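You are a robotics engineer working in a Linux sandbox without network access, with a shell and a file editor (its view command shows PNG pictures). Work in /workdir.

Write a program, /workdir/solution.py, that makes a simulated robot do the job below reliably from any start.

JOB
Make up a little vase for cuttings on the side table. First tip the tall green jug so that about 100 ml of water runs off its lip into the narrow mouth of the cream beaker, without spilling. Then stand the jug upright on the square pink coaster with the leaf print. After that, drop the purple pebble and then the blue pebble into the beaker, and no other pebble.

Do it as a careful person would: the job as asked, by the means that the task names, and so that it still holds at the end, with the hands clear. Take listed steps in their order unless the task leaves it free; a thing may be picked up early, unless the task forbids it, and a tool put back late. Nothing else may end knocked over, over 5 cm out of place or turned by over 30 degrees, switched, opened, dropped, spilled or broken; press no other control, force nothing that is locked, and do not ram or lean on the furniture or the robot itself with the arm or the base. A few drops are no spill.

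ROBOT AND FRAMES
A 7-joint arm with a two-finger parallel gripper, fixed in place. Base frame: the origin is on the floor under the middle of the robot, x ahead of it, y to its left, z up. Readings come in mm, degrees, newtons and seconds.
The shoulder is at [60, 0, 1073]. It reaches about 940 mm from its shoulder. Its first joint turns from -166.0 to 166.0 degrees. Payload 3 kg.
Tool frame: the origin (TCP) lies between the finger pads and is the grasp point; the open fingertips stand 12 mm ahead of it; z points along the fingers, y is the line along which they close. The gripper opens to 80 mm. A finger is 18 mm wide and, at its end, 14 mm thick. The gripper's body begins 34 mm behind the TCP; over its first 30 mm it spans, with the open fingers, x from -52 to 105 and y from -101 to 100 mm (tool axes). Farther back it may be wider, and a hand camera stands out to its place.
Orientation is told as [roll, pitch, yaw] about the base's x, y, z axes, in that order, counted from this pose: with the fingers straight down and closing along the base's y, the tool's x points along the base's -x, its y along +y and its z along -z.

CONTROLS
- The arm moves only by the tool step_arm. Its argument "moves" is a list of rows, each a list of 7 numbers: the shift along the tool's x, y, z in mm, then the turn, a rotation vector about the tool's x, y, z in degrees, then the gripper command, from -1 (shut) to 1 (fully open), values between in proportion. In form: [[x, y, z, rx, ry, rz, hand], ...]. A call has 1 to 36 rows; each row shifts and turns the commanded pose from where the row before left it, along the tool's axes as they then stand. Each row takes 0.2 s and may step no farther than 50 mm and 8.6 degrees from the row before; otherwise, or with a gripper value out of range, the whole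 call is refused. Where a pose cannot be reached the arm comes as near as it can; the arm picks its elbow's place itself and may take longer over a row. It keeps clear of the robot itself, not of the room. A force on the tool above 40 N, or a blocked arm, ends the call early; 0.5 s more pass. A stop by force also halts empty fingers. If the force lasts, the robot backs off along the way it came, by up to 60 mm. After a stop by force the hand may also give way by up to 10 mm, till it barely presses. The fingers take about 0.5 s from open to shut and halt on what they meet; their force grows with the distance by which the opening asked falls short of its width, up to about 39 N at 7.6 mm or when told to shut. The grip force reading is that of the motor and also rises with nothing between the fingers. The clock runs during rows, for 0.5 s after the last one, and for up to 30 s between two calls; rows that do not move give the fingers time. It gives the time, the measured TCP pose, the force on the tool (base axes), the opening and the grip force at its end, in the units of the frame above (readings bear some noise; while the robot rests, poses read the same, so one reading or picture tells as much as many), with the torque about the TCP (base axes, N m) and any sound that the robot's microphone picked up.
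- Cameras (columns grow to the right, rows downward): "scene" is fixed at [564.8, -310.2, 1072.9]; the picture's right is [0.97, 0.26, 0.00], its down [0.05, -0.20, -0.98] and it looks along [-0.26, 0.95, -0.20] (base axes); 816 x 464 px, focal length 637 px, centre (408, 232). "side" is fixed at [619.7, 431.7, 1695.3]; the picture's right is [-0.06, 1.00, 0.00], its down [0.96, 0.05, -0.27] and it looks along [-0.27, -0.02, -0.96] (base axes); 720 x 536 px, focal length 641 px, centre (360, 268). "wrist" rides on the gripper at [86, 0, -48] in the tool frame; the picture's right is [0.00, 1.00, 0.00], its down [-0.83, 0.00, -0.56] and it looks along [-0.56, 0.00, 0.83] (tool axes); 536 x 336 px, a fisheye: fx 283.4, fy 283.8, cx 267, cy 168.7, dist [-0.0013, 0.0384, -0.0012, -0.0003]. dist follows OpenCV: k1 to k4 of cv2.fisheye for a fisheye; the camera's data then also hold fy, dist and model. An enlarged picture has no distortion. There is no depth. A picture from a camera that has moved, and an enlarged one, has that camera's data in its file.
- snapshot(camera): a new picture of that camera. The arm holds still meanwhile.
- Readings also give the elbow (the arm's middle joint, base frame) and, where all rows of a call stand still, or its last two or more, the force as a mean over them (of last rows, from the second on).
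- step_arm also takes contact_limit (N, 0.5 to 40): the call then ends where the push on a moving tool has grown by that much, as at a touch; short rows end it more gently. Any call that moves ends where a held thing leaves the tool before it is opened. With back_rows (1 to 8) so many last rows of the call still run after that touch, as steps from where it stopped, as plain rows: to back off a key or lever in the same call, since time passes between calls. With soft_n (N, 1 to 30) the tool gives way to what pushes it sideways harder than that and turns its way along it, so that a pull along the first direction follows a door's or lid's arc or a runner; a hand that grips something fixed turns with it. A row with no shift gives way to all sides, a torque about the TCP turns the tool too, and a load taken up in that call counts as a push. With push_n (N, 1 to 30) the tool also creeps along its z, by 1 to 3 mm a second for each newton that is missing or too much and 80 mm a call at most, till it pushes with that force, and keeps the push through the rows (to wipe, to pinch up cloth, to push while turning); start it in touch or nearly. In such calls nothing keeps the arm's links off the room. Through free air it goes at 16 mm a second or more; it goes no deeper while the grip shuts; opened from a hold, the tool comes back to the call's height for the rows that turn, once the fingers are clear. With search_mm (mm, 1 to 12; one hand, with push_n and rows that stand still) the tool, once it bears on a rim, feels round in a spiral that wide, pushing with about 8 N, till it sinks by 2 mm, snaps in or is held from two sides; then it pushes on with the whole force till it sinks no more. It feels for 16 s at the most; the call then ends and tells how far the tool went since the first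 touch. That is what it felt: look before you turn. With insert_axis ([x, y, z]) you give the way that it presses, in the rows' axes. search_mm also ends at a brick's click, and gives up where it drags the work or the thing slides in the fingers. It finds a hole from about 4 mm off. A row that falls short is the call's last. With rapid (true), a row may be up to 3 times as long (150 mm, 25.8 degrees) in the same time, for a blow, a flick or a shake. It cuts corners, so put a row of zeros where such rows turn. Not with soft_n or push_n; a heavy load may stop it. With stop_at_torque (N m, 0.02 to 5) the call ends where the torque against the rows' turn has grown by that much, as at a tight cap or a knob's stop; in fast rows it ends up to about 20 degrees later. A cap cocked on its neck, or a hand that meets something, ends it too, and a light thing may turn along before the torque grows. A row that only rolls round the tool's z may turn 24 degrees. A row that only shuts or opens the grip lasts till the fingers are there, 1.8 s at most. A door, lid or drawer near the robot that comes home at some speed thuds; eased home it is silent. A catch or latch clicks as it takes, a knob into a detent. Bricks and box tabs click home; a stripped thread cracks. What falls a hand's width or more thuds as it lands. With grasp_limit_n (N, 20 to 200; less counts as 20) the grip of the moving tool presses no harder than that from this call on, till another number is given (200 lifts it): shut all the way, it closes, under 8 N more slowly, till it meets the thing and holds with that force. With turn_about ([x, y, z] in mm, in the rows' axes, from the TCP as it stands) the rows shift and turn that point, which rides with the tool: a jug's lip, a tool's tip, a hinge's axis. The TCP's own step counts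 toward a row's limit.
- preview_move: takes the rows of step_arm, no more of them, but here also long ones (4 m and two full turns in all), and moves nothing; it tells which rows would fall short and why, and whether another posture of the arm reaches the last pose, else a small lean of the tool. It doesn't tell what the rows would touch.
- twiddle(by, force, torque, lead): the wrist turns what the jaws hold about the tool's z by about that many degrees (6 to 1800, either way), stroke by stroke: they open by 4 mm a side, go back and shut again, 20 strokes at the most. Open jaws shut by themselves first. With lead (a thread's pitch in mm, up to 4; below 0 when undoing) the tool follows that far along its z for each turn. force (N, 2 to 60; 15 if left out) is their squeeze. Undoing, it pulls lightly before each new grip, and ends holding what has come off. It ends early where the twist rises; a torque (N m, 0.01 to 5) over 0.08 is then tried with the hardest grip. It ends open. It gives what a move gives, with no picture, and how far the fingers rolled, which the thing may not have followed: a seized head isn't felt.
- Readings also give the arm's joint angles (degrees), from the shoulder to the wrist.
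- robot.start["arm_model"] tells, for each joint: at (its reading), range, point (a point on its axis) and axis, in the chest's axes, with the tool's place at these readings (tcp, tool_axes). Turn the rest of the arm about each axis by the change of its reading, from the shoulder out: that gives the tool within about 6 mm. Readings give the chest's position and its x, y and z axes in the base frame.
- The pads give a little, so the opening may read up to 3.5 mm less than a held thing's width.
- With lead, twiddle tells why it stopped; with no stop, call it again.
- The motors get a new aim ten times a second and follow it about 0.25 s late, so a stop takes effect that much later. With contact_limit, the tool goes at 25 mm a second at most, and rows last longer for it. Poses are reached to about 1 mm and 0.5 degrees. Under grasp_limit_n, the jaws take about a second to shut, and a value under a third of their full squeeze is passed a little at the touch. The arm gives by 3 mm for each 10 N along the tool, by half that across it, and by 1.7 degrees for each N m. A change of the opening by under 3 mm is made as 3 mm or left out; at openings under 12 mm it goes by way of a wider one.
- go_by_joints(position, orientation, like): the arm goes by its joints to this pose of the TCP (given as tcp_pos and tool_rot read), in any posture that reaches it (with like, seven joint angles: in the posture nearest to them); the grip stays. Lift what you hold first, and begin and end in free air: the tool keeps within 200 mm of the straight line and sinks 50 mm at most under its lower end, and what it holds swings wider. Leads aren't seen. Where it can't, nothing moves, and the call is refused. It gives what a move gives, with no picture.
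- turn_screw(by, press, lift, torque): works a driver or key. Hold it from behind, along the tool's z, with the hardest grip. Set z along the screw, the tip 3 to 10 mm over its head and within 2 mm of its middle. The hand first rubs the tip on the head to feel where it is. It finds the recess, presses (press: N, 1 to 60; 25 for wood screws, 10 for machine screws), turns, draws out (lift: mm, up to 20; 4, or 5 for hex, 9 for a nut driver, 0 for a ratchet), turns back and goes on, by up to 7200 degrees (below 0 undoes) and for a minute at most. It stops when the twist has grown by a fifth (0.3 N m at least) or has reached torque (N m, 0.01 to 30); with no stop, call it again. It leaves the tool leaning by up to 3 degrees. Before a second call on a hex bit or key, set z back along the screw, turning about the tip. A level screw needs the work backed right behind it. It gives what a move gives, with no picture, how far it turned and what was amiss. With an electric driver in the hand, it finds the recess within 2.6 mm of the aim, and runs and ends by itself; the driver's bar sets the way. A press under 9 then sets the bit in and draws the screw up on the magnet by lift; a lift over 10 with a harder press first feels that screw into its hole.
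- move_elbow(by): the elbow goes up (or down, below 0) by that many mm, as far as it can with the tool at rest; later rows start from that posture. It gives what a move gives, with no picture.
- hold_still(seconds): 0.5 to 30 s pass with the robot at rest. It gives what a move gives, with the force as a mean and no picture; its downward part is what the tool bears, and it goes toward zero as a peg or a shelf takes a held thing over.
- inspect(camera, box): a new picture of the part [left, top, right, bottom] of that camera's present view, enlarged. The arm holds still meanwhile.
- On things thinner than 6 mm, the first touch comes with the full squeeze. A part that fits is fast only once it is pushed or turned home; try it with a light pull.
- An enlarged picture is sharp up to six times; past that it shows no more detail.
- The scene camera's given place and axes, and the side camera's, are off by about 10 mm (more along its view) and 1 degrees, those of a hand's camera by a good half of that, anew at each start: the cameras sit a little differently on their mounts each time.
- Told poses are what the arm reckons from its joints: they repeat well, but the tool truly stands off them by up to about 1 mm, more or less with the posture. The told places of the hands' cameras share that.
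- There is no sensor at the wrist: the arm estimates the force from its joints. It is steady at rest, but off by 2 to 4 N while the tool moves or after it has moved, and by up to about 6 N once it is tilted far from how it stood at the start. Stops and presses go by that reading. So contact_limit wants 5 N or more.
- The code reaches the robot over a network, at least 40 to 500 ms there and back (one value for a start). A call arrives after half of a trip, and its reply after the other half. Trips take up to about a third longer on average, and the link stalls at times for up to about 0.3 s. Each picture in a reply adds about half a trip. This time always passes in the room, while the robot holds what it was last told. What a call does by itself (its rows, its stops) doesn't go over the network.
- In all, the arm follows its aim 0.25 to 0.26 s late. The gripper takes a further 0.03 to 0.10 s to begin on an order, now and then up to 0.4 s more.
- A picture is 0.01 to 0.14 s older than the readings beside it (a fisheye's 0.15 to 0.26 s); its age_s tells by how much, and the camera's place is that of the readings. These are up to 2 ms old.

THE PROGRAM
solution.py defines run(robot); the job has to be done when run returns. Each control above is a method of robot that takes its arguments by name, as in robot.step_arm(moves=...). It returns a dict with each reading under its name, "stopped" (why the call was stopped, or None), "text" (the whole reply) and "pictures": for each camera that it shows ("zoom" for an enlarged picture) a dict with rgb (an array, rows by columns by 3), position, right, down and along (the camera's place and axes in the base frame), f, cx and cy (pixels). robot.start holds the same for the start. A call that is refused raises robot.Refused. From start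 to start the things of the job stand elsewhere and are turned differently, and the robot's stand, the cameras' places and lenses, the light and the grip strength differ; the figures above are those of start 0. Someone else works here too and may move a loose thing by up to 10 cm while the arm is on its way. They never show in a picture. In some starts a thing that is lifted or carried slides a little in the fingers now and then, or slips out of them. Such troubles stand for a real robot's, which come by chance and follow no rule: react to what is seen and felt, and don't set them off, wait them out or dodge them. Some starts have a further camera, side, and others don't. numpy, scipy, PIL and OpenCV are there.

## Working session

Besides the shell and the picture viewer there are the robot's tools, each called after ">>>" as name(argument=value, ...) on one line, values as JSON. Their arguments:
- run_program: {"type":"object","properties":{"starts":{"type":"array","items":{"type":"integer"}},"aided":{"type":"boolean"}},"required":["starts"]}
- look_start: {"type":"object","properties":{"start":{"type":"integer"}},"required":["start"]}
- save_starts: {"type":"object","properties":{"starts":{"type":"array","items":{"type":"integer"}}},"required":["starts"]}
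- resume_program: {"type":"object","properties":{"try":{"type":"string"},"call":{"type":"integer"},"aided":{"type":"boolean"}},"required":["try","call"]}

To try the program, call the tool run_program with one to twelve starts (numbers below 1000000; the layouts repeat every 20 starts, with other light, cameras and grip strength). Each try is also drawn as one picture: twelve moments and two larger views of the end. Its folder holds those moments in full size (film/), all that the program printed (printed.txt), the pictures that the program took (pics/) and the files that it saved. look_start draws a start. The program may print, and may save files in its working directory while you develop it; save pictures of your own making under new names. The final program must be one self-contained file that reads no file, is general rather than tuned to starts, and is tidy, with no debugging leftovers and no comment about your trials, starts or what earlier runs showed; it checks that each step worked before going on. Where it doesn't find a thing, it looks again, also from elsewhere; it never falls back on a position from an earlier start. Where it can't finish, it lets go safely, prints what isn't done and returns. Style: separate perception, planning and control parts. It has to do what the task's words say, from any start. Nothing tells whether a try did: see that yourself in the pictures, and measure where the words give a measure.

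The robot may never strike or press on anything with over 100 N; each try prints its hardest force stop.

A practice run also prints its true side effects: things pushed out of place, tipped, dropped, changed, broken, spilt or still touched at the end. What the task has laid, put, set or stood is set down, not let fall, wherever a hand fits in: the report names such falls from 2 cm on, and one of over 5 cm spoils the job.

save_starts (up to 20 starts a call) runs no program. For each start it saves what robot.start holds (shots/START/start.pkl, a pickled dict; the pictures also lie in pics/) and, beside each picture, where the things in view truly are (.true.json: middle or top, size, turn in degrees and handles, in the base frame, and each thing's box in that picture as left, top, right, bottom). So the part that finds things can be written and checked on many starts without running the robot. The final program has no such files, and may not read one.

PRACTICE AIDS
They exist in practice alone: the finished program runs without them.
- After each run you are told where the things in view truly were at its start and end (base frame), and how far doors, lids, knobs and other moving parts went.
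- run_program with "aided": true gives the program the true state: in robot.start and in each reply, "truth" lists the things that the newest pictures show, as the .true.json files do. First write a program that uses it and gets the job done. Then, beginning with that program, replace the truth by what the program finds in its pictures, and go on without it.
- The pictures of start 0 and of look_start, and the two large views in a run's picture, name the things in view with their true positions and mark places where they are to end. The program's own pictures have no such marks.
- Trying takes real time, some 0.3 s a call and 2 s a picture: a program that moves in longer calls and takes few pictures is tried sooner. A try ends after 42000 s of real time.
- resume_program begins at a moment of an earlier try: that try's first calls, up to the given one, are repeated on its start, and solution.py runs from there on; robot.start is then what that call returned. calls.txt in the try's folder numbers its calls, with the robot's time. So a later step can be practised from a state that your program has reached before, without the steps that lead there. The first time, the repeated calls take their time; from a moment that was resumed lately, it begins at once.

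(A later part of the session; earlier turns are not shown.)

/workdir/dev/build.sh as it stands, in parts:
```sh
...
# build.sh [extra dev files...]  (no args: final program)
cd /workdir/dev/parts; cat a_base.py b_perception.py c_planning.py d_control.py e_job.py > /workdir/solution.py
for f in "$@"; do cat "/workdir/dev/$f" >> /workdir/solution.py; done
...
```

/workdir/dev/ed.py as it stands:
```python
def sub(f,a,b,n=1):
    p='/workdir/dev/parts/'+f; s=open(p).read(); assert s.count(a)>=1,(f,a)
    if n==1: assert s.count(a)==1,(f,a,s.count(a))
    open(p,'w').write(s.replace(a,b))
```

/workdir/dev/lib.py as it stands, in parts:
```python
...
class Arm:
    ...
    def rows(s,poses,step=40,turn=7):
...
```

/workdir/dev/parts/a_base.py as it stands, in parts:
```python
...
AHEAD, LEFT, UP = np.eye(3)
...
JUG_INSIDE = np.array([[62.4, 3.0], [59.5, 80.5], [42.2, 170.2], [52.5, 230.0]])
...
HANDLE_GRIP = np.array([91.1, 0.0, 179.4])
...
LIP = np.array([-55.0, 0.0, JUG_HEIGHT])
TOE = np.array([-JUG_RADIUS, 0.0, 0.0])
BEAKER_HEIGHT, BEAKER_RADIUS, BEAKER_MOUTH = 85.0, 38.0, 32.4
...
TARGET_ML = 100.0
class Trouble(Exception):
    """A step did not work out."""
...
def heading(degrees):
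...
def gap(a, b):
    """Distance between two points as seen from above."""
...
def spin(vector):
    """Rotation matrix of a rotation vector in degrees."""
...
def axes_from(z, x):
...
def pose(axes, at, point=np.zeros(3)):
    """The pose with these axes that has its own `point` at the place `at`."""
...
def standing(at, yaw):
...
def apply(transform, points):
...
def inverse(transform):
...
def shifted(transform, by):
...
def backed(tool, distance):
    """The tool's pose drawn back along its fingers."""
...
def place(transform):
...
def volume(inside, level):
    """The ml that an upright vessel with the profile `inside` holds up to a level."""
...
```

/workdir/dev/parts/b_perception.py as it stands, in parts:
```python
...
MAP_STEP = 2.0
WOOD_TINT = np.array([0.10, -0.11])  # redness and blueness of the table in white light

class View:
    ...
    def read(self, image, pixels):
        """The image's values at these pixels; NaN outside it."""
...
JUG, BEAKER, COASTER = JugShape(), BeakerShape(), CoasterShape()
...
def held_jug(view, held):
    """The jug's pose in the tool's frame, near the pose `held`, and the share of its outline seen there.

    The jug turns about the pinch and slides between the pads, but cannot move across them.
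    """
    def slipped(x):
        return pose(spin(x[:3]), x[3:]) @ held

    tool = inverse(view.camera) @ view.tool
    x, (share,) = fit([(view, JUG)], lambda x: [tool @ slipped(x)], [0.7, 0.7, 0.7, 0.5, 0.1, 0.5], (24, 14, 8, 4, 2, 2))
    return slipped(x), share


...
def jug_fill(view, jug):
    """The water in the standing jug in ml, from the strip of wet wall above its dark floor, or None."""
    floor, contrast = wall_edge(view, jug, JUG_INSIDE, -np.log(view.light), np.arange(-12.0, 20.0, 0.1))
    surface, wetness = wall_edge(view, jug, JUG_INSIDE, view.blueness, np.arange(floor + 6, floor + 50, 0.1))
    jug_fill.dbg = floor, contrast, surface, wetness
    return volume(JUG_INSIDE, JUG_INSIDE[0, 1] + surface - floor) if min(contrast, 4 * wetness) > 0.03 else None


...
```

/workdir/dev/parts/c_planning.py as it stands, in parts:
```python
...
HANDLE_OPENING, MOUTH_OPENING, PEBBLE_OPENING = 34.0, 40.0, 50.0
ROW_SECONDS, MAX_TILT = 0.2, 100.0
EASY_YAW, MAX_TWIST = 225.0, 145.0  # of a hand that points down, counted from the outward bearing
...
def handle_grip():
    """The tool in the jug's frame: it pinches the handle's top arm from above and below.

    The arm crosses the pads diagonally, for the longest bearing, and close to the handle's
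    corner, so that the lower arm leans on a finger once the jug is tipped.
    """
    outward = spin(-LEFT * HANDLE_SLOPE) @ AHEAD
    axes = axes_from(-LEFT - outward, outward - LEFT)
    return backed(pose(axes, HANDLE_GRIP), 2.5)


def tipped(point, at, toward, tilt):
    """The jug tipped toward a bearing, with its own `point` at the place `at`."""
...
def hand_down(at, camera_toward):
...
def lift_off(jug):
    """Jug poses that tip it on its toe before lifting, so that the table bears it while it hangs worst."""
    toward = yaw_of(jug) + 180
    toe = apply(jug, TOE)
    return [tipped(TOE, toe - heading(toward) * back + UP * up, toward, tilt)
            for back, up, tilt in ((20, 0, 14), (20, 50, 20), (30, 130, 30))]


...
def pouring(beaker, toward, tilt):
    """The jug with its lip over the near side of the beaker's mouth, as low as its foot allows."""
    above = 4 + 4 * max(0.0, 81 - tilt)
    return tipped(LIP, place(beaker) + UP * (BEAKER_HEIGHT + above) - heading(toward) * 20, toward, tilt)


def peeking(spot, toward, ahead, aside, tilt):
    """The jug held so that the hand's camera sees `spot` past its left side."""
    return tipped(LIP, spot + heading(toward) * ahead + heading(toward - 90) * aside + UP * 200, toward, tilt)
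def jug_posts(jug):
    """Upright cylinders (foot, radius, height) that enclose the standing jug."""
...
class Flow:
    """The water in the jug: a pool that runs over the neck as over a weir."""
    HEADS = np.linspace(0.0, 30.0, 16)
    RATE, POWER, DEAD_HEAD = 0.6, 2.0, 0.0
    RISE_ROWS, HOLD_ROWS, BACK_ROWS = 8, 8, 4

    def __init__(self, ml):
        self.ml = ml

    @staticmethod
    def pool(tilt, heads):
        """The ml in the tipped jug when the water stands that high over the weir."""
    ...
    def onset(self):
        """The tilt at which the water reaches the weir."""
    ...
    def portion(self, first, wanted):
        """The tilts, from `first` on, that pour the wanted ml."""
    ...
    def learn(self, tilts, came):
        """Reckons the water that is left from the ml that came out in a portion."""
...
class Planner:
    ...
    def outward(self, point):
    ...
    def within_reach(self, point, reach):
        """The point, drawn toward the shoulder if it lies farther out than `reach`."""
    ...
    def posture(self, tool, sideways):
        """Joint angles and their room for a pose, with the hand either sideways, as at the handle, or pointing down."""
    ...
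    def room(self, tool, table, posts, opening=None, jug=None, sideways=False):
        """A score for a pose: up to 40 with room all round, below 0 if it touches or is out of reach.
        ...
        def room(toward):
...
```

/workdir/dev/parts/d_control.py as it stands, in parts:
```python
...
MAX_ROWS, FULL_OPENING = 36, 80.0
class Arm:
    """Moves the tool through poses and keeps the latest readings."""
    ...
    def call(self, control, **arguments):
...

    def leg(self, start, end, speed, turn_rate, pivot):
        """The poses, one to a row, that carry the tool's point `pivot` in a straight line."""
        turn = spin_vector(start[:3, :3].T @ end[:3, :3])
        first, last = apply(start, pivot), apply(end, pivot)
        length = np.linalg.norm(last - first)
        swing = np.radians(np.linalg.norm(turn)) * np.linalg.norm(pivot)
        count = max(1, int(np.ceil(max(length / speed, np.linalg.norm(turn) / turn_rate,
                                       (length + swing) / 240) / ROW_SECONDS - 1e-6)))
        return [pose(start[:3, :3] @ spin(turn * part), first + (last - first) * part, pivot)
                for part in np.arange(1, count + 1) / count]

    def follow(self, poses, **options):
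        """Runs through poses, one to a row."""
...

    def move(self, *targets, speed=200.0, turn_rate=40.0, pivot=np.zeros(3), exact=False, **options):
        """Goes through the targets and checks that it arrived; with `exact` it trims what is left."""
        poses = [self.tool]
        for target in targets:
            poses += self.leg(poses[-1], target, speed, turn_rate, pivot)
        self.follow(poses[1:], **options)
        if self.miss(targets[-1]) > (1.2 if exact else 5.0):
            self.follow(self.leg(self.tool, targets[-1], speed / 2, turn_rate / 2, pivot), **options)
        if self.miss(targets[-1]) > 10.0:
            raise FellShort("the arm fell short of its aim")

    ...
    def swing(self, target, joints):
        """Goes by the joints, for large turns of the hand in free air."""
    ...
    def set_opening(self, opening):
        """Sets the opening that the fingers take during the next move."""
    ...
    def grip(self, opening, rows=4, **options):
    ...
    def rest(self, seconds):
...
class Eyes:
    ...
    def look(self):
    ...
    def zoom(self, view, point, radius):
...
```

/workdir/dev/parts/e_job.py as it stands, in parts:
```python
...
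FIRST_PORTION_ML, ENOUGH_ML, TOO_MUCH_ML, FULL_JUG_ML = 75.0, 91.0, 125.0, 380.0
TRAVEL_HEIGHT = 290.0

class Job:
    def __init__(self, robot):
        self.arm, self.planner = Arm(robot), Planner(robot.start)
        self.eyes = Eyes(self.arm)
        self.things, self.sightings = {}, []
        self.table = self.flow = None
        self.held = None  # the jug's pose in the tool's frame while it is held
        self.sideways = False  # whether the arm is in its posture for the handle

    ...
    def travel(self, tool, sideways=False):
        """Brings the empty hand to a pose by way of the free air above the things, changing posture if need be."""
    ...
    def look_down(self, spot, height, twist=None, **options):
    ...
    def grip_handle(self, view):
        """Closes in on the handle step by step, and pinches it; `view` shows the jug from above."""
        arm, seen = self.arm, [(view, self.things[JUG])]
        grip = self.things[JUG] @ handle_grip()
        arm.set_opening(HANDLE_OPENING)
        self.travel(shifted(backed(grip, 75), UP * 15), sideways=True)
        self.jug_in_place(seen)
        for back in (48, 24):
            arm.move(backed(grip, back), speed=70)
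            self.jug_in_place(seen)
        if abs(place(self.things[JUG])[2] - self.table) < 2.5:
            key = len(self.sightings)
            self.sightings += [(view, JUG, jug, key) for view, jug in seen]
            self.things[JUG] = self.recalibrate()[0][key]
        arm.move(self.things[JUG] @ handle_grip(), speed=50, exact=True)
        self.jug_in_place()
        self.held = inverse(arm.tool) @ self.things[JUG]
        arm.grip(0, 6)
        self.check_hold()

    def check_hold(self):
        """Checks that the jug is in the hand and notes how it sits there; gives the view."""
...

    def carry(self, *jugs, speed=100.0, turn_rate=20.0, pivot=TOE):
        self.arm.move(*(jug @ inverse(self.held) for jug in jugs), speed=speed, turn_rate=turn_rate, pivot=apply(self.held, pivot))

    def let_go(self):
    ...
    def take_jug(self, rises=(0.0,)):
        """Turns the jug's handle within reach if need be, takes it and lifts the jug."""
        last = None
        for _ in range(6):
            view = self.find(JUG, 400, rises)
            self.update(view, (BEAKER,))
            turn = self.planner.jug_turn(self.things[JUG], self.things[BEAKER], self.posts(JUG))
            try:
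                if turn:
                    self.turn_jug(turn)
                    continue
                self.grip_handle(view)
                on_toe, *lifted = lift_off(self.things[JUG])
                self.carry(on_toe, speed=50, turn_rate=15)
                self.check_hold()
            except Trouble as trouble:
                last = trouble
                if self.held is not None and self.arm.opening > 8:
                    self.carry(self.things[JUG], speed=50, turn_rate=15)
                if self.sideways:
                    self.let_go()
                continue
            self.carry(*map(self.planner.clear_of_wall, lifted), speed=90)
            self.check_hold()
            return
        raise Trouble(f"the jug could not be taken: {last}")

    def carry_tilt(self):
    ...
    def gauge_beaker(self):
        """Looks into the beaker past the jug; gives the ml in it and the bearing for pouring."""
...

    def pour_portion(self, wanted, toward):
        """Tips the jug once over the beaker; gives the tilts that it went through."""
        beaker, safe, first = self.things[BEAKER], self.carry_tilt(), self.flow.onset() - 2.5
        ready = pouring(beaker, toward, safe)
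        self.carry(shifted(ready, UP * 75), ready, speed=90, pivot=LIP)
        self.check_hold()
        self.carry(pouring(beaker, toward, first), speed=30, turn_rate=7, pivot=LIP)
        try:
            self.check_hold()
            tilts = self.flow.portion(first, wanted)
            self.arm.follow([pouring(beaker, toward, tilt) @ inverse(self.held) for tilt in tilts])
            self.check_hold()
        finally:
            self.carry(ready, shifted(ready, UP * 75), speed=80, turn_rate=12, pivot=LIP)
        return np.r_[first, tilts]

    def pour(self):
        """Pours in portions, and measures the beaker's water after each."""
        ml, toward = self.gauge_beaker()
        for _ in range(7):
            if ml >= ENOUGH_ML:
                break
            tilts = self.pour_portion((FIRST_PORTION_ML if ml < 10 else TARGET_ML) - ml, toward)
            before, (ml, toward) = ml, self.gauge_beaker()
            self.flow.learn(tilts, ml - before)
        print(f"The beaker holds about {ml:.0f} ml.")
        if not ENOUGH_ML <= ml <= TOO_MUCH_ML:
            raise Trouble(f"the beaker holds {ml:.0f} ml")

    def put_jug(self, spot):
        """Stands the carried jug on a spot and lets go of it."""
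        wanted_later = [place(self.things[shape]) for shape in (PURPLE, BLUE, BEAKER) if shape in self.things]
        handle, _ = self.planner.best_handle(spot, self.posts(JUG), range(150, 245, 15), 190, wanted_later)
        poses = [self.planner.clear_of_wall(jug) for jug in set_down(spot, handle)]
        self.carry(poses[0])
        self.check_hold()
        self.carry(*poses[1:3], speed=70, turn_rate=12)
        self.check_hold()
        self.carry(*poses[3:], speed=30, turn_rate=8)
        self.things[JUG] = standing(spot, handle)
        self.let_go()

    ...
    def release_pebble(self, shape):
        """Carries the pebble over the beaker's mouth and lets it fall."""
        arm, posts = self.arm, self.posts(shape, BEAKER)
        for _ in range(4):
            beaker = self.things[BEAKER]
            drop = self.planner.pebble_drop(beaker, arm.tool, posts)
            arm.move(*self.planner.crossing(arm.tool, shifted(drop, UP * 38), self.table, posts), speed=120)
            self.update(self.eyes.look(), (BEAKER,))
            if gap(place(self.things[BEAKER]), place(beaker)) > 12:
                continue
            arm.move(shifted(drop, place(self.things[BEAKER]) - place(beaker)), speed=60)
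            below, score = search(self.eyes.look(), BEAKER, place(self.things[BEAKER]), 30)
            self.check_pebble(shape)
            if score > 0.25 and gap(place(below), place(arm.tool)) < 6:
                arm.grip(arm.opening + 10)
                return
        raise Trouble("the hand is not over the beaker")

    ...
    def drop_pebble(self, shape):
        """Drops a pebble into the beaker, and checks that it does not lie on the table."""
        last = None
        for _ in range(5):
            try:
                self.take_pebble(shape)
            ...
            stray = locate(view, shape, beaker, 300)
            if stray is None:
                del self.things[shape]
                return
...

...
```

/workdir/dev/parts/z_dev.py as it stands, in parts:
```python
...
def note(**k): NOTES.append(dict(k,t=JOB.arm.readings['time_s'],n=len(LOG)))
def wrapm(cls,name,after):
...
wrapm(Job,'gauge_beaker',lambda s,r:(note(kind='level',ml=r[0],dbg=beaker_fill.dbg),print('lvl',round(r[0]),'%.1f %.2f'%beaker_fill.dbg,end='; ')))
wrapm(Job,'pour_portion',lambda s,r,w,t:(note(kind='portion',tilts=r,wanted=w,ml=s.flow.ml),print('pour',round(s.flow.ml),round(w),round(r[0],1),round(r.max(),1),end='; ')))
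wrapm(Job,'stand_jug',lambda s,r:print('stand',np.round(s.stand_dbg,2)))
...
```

```bash
cd /workdir && cat dev/exp2.py dev/load.py; ls; ls tries 2>/dev/null | tail -30; nproc
```

```text
import os,pickle
VARIANTS=[(45,22,-2.5,0,0),(45,19,-2.5,0,0),(45,19,-2.5,8,0),(45,22,-1,8,0),(45,20.5,0.5,8,0),(45,23,1,8,0),(45,17,-1,8,0),(38,25,0,8,0),(38,23,0,8,0),(38,23,-1.5,0,0),(38,20,-1,8,0),(45,24.5,1,12,0)]
def grip_of(phi,s,dz,psi):
    out=spin(-LEFT*HANDLE_SLOPE)@AHEAD; p=np.radians(phi)
    axes=axes_from(-LEFT*np.cos(p)-out*np.sin(p),out*np.cos(p)-LEFT*np.sin(p))
    axes=spin(out*-psi)@axes
    return backed(pose(axes,np.array([71.5,0,189.4])+out*s),-dz)
def ease(arm,target,speed,rate,pivot,**o):
    start=arm.tool; turn=spin_vector(start[:3,:3].T@target[:3,:3]); a,b=apply(start,pivot),apply(target,pivot)
    n=int(np.ceil(max(np.linalg.norm(b-a)/speed,np.linalg.norm(turn)/rate)/0.2))+4
    w=np.minimum(np.minimum(np.arange(n)+0.5,np.arange(n)[::-1]+0.5),4); parts=np.cumsum(w)/w.sum()
    arm.follow([pose(start[:3,:3]@spin(turn*p),a+(b-a)*p,pivot) for p in parts],**o)
def run(robot):
    for k in range(99):
        try: os.mkdir('/workdir/tmp/slot%d'%k); break
        except FileExistsError: pass
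    phi,s,dz,roll,psi=VARIANTS[k]; print('V',k,VARIANTS[k])
    arm=Arm(robot); P=Planner(robot.start)
    tr=robot.start['truth']; t=[t for t in tr if 'jug' in t['name']][0]; b=[t for t in tr if 'beaker' in t['name']][0]
    c=np.array(t['centre'],float)-26.5*heading(t['yaw']+90.); c[2]=690; jug=standing(c,t['yaw']+90.)
    beaker=standing(np.r_[b['centre'][:2],690.],0)
    grip=jug@grip_of(phi,s,dz,psi); held=inverse(grip)@jug; c0=apply(held,np.array([26.5,0,115.]))
    def show(tag):
        r=robot.snapshot(camera='wrist'); t=[t for t in r['truth'] if 'jug' in t['name']]
        if not t: print(tag,arm.opening,'unseen',end=' | '); return
        d=apply(inverse(arm.tool),np.array(t[0]['centre']))-c0
        print(tag,'o%.1f t%s'%(arm.opening,t[0].get('tilt')),'%d,%d,%d'%tuple(np.round(d)),end=' | ')
    def go(j,speed=35,rate=8,pivot=np.array([0,0,100.])): ease(arm,j@inverse(held),speed,rate,apply(held,pivot))
    try:
        arm.set_opening(34); pre=backed(grip,70); hi=shifted(pre,UP*170)
        arm.swing(hi,P.posture(hi,True)[0]); arm.move(pre); arm.move(backed(grip,20),speed=70); arm.rest(0.5); arm.move(grip,speed=40,exact=True); arm.rest(0.5)
        arm.grip(0,9,grasp_limit_n=20); print('F',arm.readings['gripper_force'],end=' '); show('g')
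        toward=yaw_of(jug)+180; toe=apply(jug,TOE)
        go(tipped(TOE,toe-heading(toward)*30,toward,27),40,12,TOE)
        go(tipped(TOE,toe-heading(toward)*40+UP*130,toward,35),60,12,TOE); show('35')
        to=P.outward(place(beaker))+15
        def at(tilt,up=0,side=0):
            j=shifted(pouring(beaker,to,tilt),UP*(10+up)+heading(to+90)*side)
            js=[j@pose(spin(UP*r),np.zeros(3)) for r in (roll,-roll)]
            return max(js,key=lambda j:(j@inverse(held))[2,2])
        go(at(74,60),45,10); go(at(74)); show('74')
        go(at(84),30,6,LIP); show('84')
        go(at(93),30,7,LIP); show('93')
        for amp in (5,10,20):
            T0=arm.tool; arm.follow([shifted(T0,heading(to+90)*amp*x) for x in (1,2,1,0)]); show('w%d'%amp)
        go(at(70,60),40,14,LIP); show('70')
        for tilt in (25,12,3):
            go(tipped(TOE,toe+UP*120,toward,tilt),60,12); show(str(tilt))
    except Trouble as t: print('TROUBLE',str(t)[:60])
import sys; sys.path.insert(0,'/workdir/dev')
from data import *
from mont import mont
for _p in ('a_base','b_perception','c_planning','d_control'): exec(compile(open(f'/workdir/dev/parts/{_p}.py').read(),_p,'exec'))
from PIL import Image
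def V(e):
    v=View(e['pic'],e['tool'],e['cast']); v.camera=Mount(**e['mount']).camera(v); return v
def sheet(ims,n,name='m',size=None):
    if size: ims=[cv2.resize(i,size,interpolation=cv2.INTER_AREA) for i in ims]
    ims=list(ims)+[np.zeros_like(ims[0])]*(-len(ims)%n)
    Image.fromarray(np.vstack([np.hstack(ims[i:i+n]) for i in range(0,len(ims),n)]).astype(np.uint8)).save(f'/workdir/tmp/{name}.png')
def dots(im,pts,c=(255,0,0),r=1):
    for p in pts.reshape(-1,2):
        if np.isfinite(p).all() and np.abs(p).max()<1e4: cv2.circle(im,tuple(int(round(x)) for x in p),r,c,-1)
__pycache__
dev
pics
runs
shots
solution.py
start0
tmp
2
```

```bash
cd /workdir && cat > tmp/e1.py <<'EOF'
exec(open('dev/ed.py').read())
# perception
sub('b_perception.py','[0.7, 0.7, 0.7, 0.5, 0.1, 0.5], (24, 14, 8, 4, 2, 2))','[2, 2, 2, 4, 0.15, 4], (24, 14, 8, 4, 2, 2, 2))')
sub('b_perception.py','''    return volume(JUG_INSIDE, JUG_INSIDE[0, 1] + surface - floor) if min(contrast, 4 * wetness) > 0.03 else None''',
'''    level = JUG_INSIDE[0, 1] + surface - floor + FLOOR_SHADE
    return volume(JUG_INSIDE, level) if min(contrast, 4 * wetness) > 0.03 else None''')
sub('b_perception.py','''WOOD_TINT =''','''FLOOR_SHADE = 3.7  # how far the dark of the jug's floor reaches up its wall
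WOOD_TINT =''')
# planning
sub('c_planning.py','return backed(pose(axes, HANDLE_GRIP), 2.5)','return backed(pose(axes, HANDLE_GRIP), -1.0)')
sub('c_planning.py','((20, 0, 14), (20, 50, 20), (30, 130, 30))','((20, 2.5, 14), (30, 6, 26), (30, 130, 30))')
sub('c_planning.py','''    """The jug with its lip over the near side of the beaker's mouth, as low as its foot allows."""
    above = 4 + 4 * max(0.0, 81 - tilt)
    return tipped(LIP, place(beaker) + UP * (BEAKER_HEIGHT + above) - heading(toward) * 20, toward, tilt)''',
'''    """The jug with its lip over the near side of the beaker's mouth, as low as its foot allows.

    It is rolled a little about its axis, so that its weight draws the handle less toward the fingertips.
    """
    above = 4 + 4 * max(0.0, 81 - tilt)
    lip = place(beaker) + UP * (BEAKER_HEIGHT + above) - heading(toward) * 20
    return tipped(LIP, lip, toward, tilt) @ standing(np.zeros(3), POUR_ROLL)''')
sub('c_planning.py','ROW_SECONDS, MAX_TILT = 0.2, 100.0','ROW_SECONDS, MAX_TILT, POUR_ROLL = 0.2, 100.0, 8.0')
sub('c_planning.py','RATE, POWER, DEAD_HEAD = 0.6, 2.0, 0.0','RATE, POWER, DEAD_HEAD = 0.9, 2.0, 0.0')
# control
sub('d_control.py','''    def leg(self, start, end, speed, turn_rate, pivot):
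        """The poses, one to a row, that carry the tool's point `pivot` in a straight line."""''',
'''    def leg(self, start, end, speed, turn_rate, pivot, ramp):
        """The poses, one to a row, that carry the tool's point `pivot` in a straight line.

        With a `ramp`, it gathers and loses speed over that many rows and fits into one call.
        """''')
sub('d_control.py','''        return [pose(start[:3, :3] @ spin(turn * part), first + (last - first) * part, pivot)
                for part in np.arange(1, count + 1) / count]''',
'''        rows = np.arange(min(count + ramp, MAX_ROWS) if ramp else count)
        paces = 0.5 + np.minimum(np.minimum(rows, rows[::-1]), ramp)
        return [pose(start[:3, :3] @ spin(turn * part), first + (last - first) * part, pivot)
                for part in np.cumsum(paces) / paces.sum()]''')
sub('d_control.py','pivot=np.zeros(3), exact=False, **options):','pivot=np.zeros(3), ramp=0, exact=False, **options):')
sub('d_control.py','self.leg(poses[-1], target, speed, turn_rate, pivot)','self.leg(poses[-1], target, speed, turn_rate, pivot, ramp)')
sub('d_control.py','turn_rate / 2, pivot), **options)','turn_rate / 2, pivot, ramp), **options)')
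# job
sub('e_job.py','''    def carry(self, *jugs, speed=100.0, turn_rate=20.0, pivot=TOE):
        self.arm.move(*(jug @ inverse(self.held) for jug in jugs), speed=speed, turn_rate=turn_rate, pivot=apply(self.held, pivot))
''','''    def hold_is_poor(self):
        """Whether the handle has slid so far toward the fingertips that it should be taken anew."""
        return self.regrips_left > 0 and place(inverse(self.held))[1] - self.pinch[1] > MAX_SLIDE

    def carry(self, *jugs, speed=60.0, turn_rate=13.0, pivot=TOE):
        """Brings the held jug gently through these poses."""
        for jug in jugs:
            self.arm.move(jug @ inverse(self.held), speed=speed, turn_rate=turn_rate, pivot=apply(self.held, pivot), ramp=3)
''')
sub('e_job.py','''        arm.grip(0, 6)
        self.check_hold()
''','''        arm.grip(0, 6)
        self.check_hold()
        self.pinch = place(inverse(self.held))
''')
sub('e_job.py','''        self.sideways = False  #''','''        self.pinch = None  # where on the jug the fingers closed
        self.regrips_left = 2
        self.sideways = False  #''')
sub('e_job.py','TRAVEL_HEIGHT = 290.0','TRAVEL_HEIGHT, MAX_SLIDE = 290.0, 2.2')
sub('e_job.py','''                on_toe, *lifted = lift_off(self.things[JUG])
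                self.carry(on_toe, speed=50, turn_rate=15)
''','''                on_toe, *lifted = map(self.planner.clear_of_wall, lift_off(self.things[JUG]))
                self.carry(on_toe)
''')
sub('e_job.py','self.carry(self.things[JUG], speed=50, turn_rate=15)','self.carry(self.things[JUG])')
sub('e_job.py','self.carry(*map(self.planner.clear_of_wall, lifted), speed=90)','self.carry(*lifted)')
s=open('dev/parts/e_job.py').read()
a=s.index('    def pour_portion'); b=s.index('        print(f"The beaker holds')
s=s[:a]+'''    def pour_portion(self, wanted, toward):
        """Tips the jug once over the beaker; gives the tilts that it went through, or None if the hold is poor."""
        beaker, first = self.things[BEAKER], self.flow.onset() - 2.5
        ready = pouring(beaker, toward, self.carry_tilt())
        above = shifted(ready, UP * 60)
        try:
            for jug, speed, turn_rate in ((above, 60, 13), (ready, 60, 13), (pouring(beaker, toward, first), 30, 7)):
                self.carry(jug, speed=speed, turn_rate=turn_rate, pivot=LIP)
                self.check_hold()
                if self.hold_is_poor():
                    return None
            tilts = self.flow.portion(first, wanted)
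            self.arm.follow([pouring(beaker, toward, tilt) @ inverse(self.held) for tilt in tilts])
            self.check_hold()
            return np.r_[first, tilts]
        finally:
            self.carry(above, pivot=LIP)

    def regrip(self):
        """Stands the jug where it came from and takes its handle anew."""
        self.regrips_left -= 1
        self.put_jug(place(self.things[JUG]))
        self.take_jug()

    def pour(self):
        """Pours in portions, and measures the beaker's water after each."""
        ml, toward = self.gauge_beaker()
        for _ in range(9):
            if ml >= ENOUGH_ML:
                break
            wanted = (FIRST_PORTION_ML if ml < 10 else TARGET_ML) - ml
            tilts = None if self.hold_is_poor() else self.pour_portion(wanted, toward)
            if tilts is None:
                self.regrip()
            before, (ml, toward) = ml, self.gauge_beaker()
            if tilts is not None:
                self.flow.learn(tilts, ml - before)
'''+s[b:]
open('dev/parts/e_job.py','w').write(s)
sub('e_job.py','self.carry(*poses[1:3], speed=70, turn_rate=12)','self.carry(*poses[1:3])')
sub('e_job.py','BEAKER, place(self.things[BEAKER]), 30)\n','BEAKER, place(self.things[BEAKER]), 10)\n')
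sub('e_job.py','if score > 0.25 and gap','if score > 0.3 and gap')
sub('e_job.py','''            if stray is None:
''','''            if stray is None or gap(place(stray), beaker) < BEAKER_RADIUS:
''')
EOF
python3 tmp/e1.py && cat > dev/weak.py <<'EOF'
# dev: weak grip on the jug; some slots dump the beaker instead of the pebbles
import os
for SLOT in range(99):
    try: os.mkdir('/workdir/tmp/slot%d'%SLOT); break
    except FileExistsError: pass
WEAK=True; DUMP=SLOT%3==0
_grip=Arm.grip
def _g(self,opening,rows=4,**o):
    if opening==0 and JOB.sideways and WEAK: return _grip(self,0,9,grasp_limit_n=20)
    if opening==0: o['grasp_limit_n']=200
    return _grip(self,opening,rows,**o)
Arm.grip=_g
def dump(job):
    arm=job.arm; b=place(job.things[BEAKER]); jug=place(job.things[JUG]); out=job.planner.outward(b)
    v=job.look_down(b,300); job.eyes.zoom(v,b+UP*50,60)
    arm.set_opening(30)
    yaw=min((out+180,out+225,out+270),key=lambda y:-job.planner.room(hand_down(b+UP*75+heading(y+90)*34,y),job.table,jug_posts(job.things[JUG])))
    t=hand_down(b+UP*74+heading(yaw+90)*34.3,yaw)
    job.travel(shifted(t,UP*40)); arm.move(t,speed=50); arm.grip(0,6); arm.move(shifted(t,UP*290),speed=120)
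    at=np.r_[job.planner.within_reach(b,520)[:2],job.table+380]
    best=max((pose(axes_from(heading(out+a)*0.85+UP*0.53,heading(out+a+s)),at) for a in (60,80,100,120) for s in (90,-90)),key=lambda p:job.planner.posture(p,True)[1])
    arm.swing(best,job.planner.posture(best,True)[0]); arm.rest(2.5); job.eyes.look(); print('DUMPED',arm.opening)
    job.table=None; raise Trouble('dev end')
if DUMP: Job.drop_pebble=lambda s,shape: dump(s)
EOF
python3 - <<'EOF'
exec(open('/workdir/dev/ed.py').read())
sub('z_dev.py',"""wrapm(Job,'pour_portion',lambda s,r,w,t:(note(kind='portion',tilts=r,wanted=w,ml=s.flow.ml),print('pour',round(s.flow.ml),round(w),round(r[0],1),round(r.max(),1),end='; ')))""",
"""wrapm(Job,'pour_portion',lambda s,r,w,t:r is not None and (note(kind='portion',tilts=r,wanted=w,ml=s.flow.ml),print('pour',round(s.flow.ml),round(w),round(r[0],1),round(r.max(),1),end='; ')))
_rg=Job.regrip
def _regrip(s): print('REGRIP',np.round(place(inverse(s.held))-s.pinch,1),end='; '); _rg(s)
Job.regrip=_regrip""")
EOF
rm -rf tmp/slot*; dev/build.sh parts/z_dev.py weak.py; cat dev/data.py; ls runs | tail -30
```

```text
1602 /workdir/solution.py
import pickle,glob,json,numpy as np
def logs(pat='02[23]_start*'):
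    out={}
    for d in sorted(sum([glob.glob('/workdir/runs/'+p) for p in pat.split(',')],[]),key=lambda d:int(d.split('start')[1])):
        try: out[int(d.split('start')[1])]={e['tag']:e for e in pickle.load(open(d+'/log.pkl','rb'))}
        except FileNotFoundError: pass
    return out
def shot(s): return pickle.load(open(f'/workdir/shots/{s}/start.pkl','rb'))
def shot_truth(s,cam='scene'):
    t=json.load(open(glob.glob(f'/workdir/shots/{s}/pics/*{cam}.true.json')[0])); return t if isinstance(t,list) else t.get('things',t)
def T(truth,name): return [t for t in truth if name in t['name']]
def hd(a): return np.array([np.cos(np.radians(a)),np.sin(np.radians(a)),0.])
def tjug(truth):
    t=T(truth,'jug')[0]; c=np.array(t['centre'],float)-26.5*hd(t['yaw']+90.); c[2]=t['foot_top_z'][0]; return c,t['yaw']+90.
def tthing(t): return np.array([*t['centre'][:2],t['foot_top_z'][0]],float),t['yaw']
np.set_printoptions(precision=1,suppress=True,linewidth=200)
def dev(pat):
    out={}
    for d in sorted(sum([glob.glob('/workdir/runs/'+p) for p in pat.split(',')],[]),key=lambda d:int(d.split('start')[1])):
        try: out[int(d.split('start')[1])]=pickle.load(open(d+'/dev.pkl','rb'))
        except FileNotFoundError: pass
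    return out
023_start8
024_start0
025_start0
025_start11
025_start5
026_start1
026_start10
026_start12
026_start2
026_start3
026_start4
026_start6
026_start7
026_start8
026_start9
027_start12
028_start12
029_start102
029_start122
029_start142
029_start162
029_start182
029_start2
029_start202
029_start22
029_start222
029_start42
029_start62
029_start82
030_start82
```

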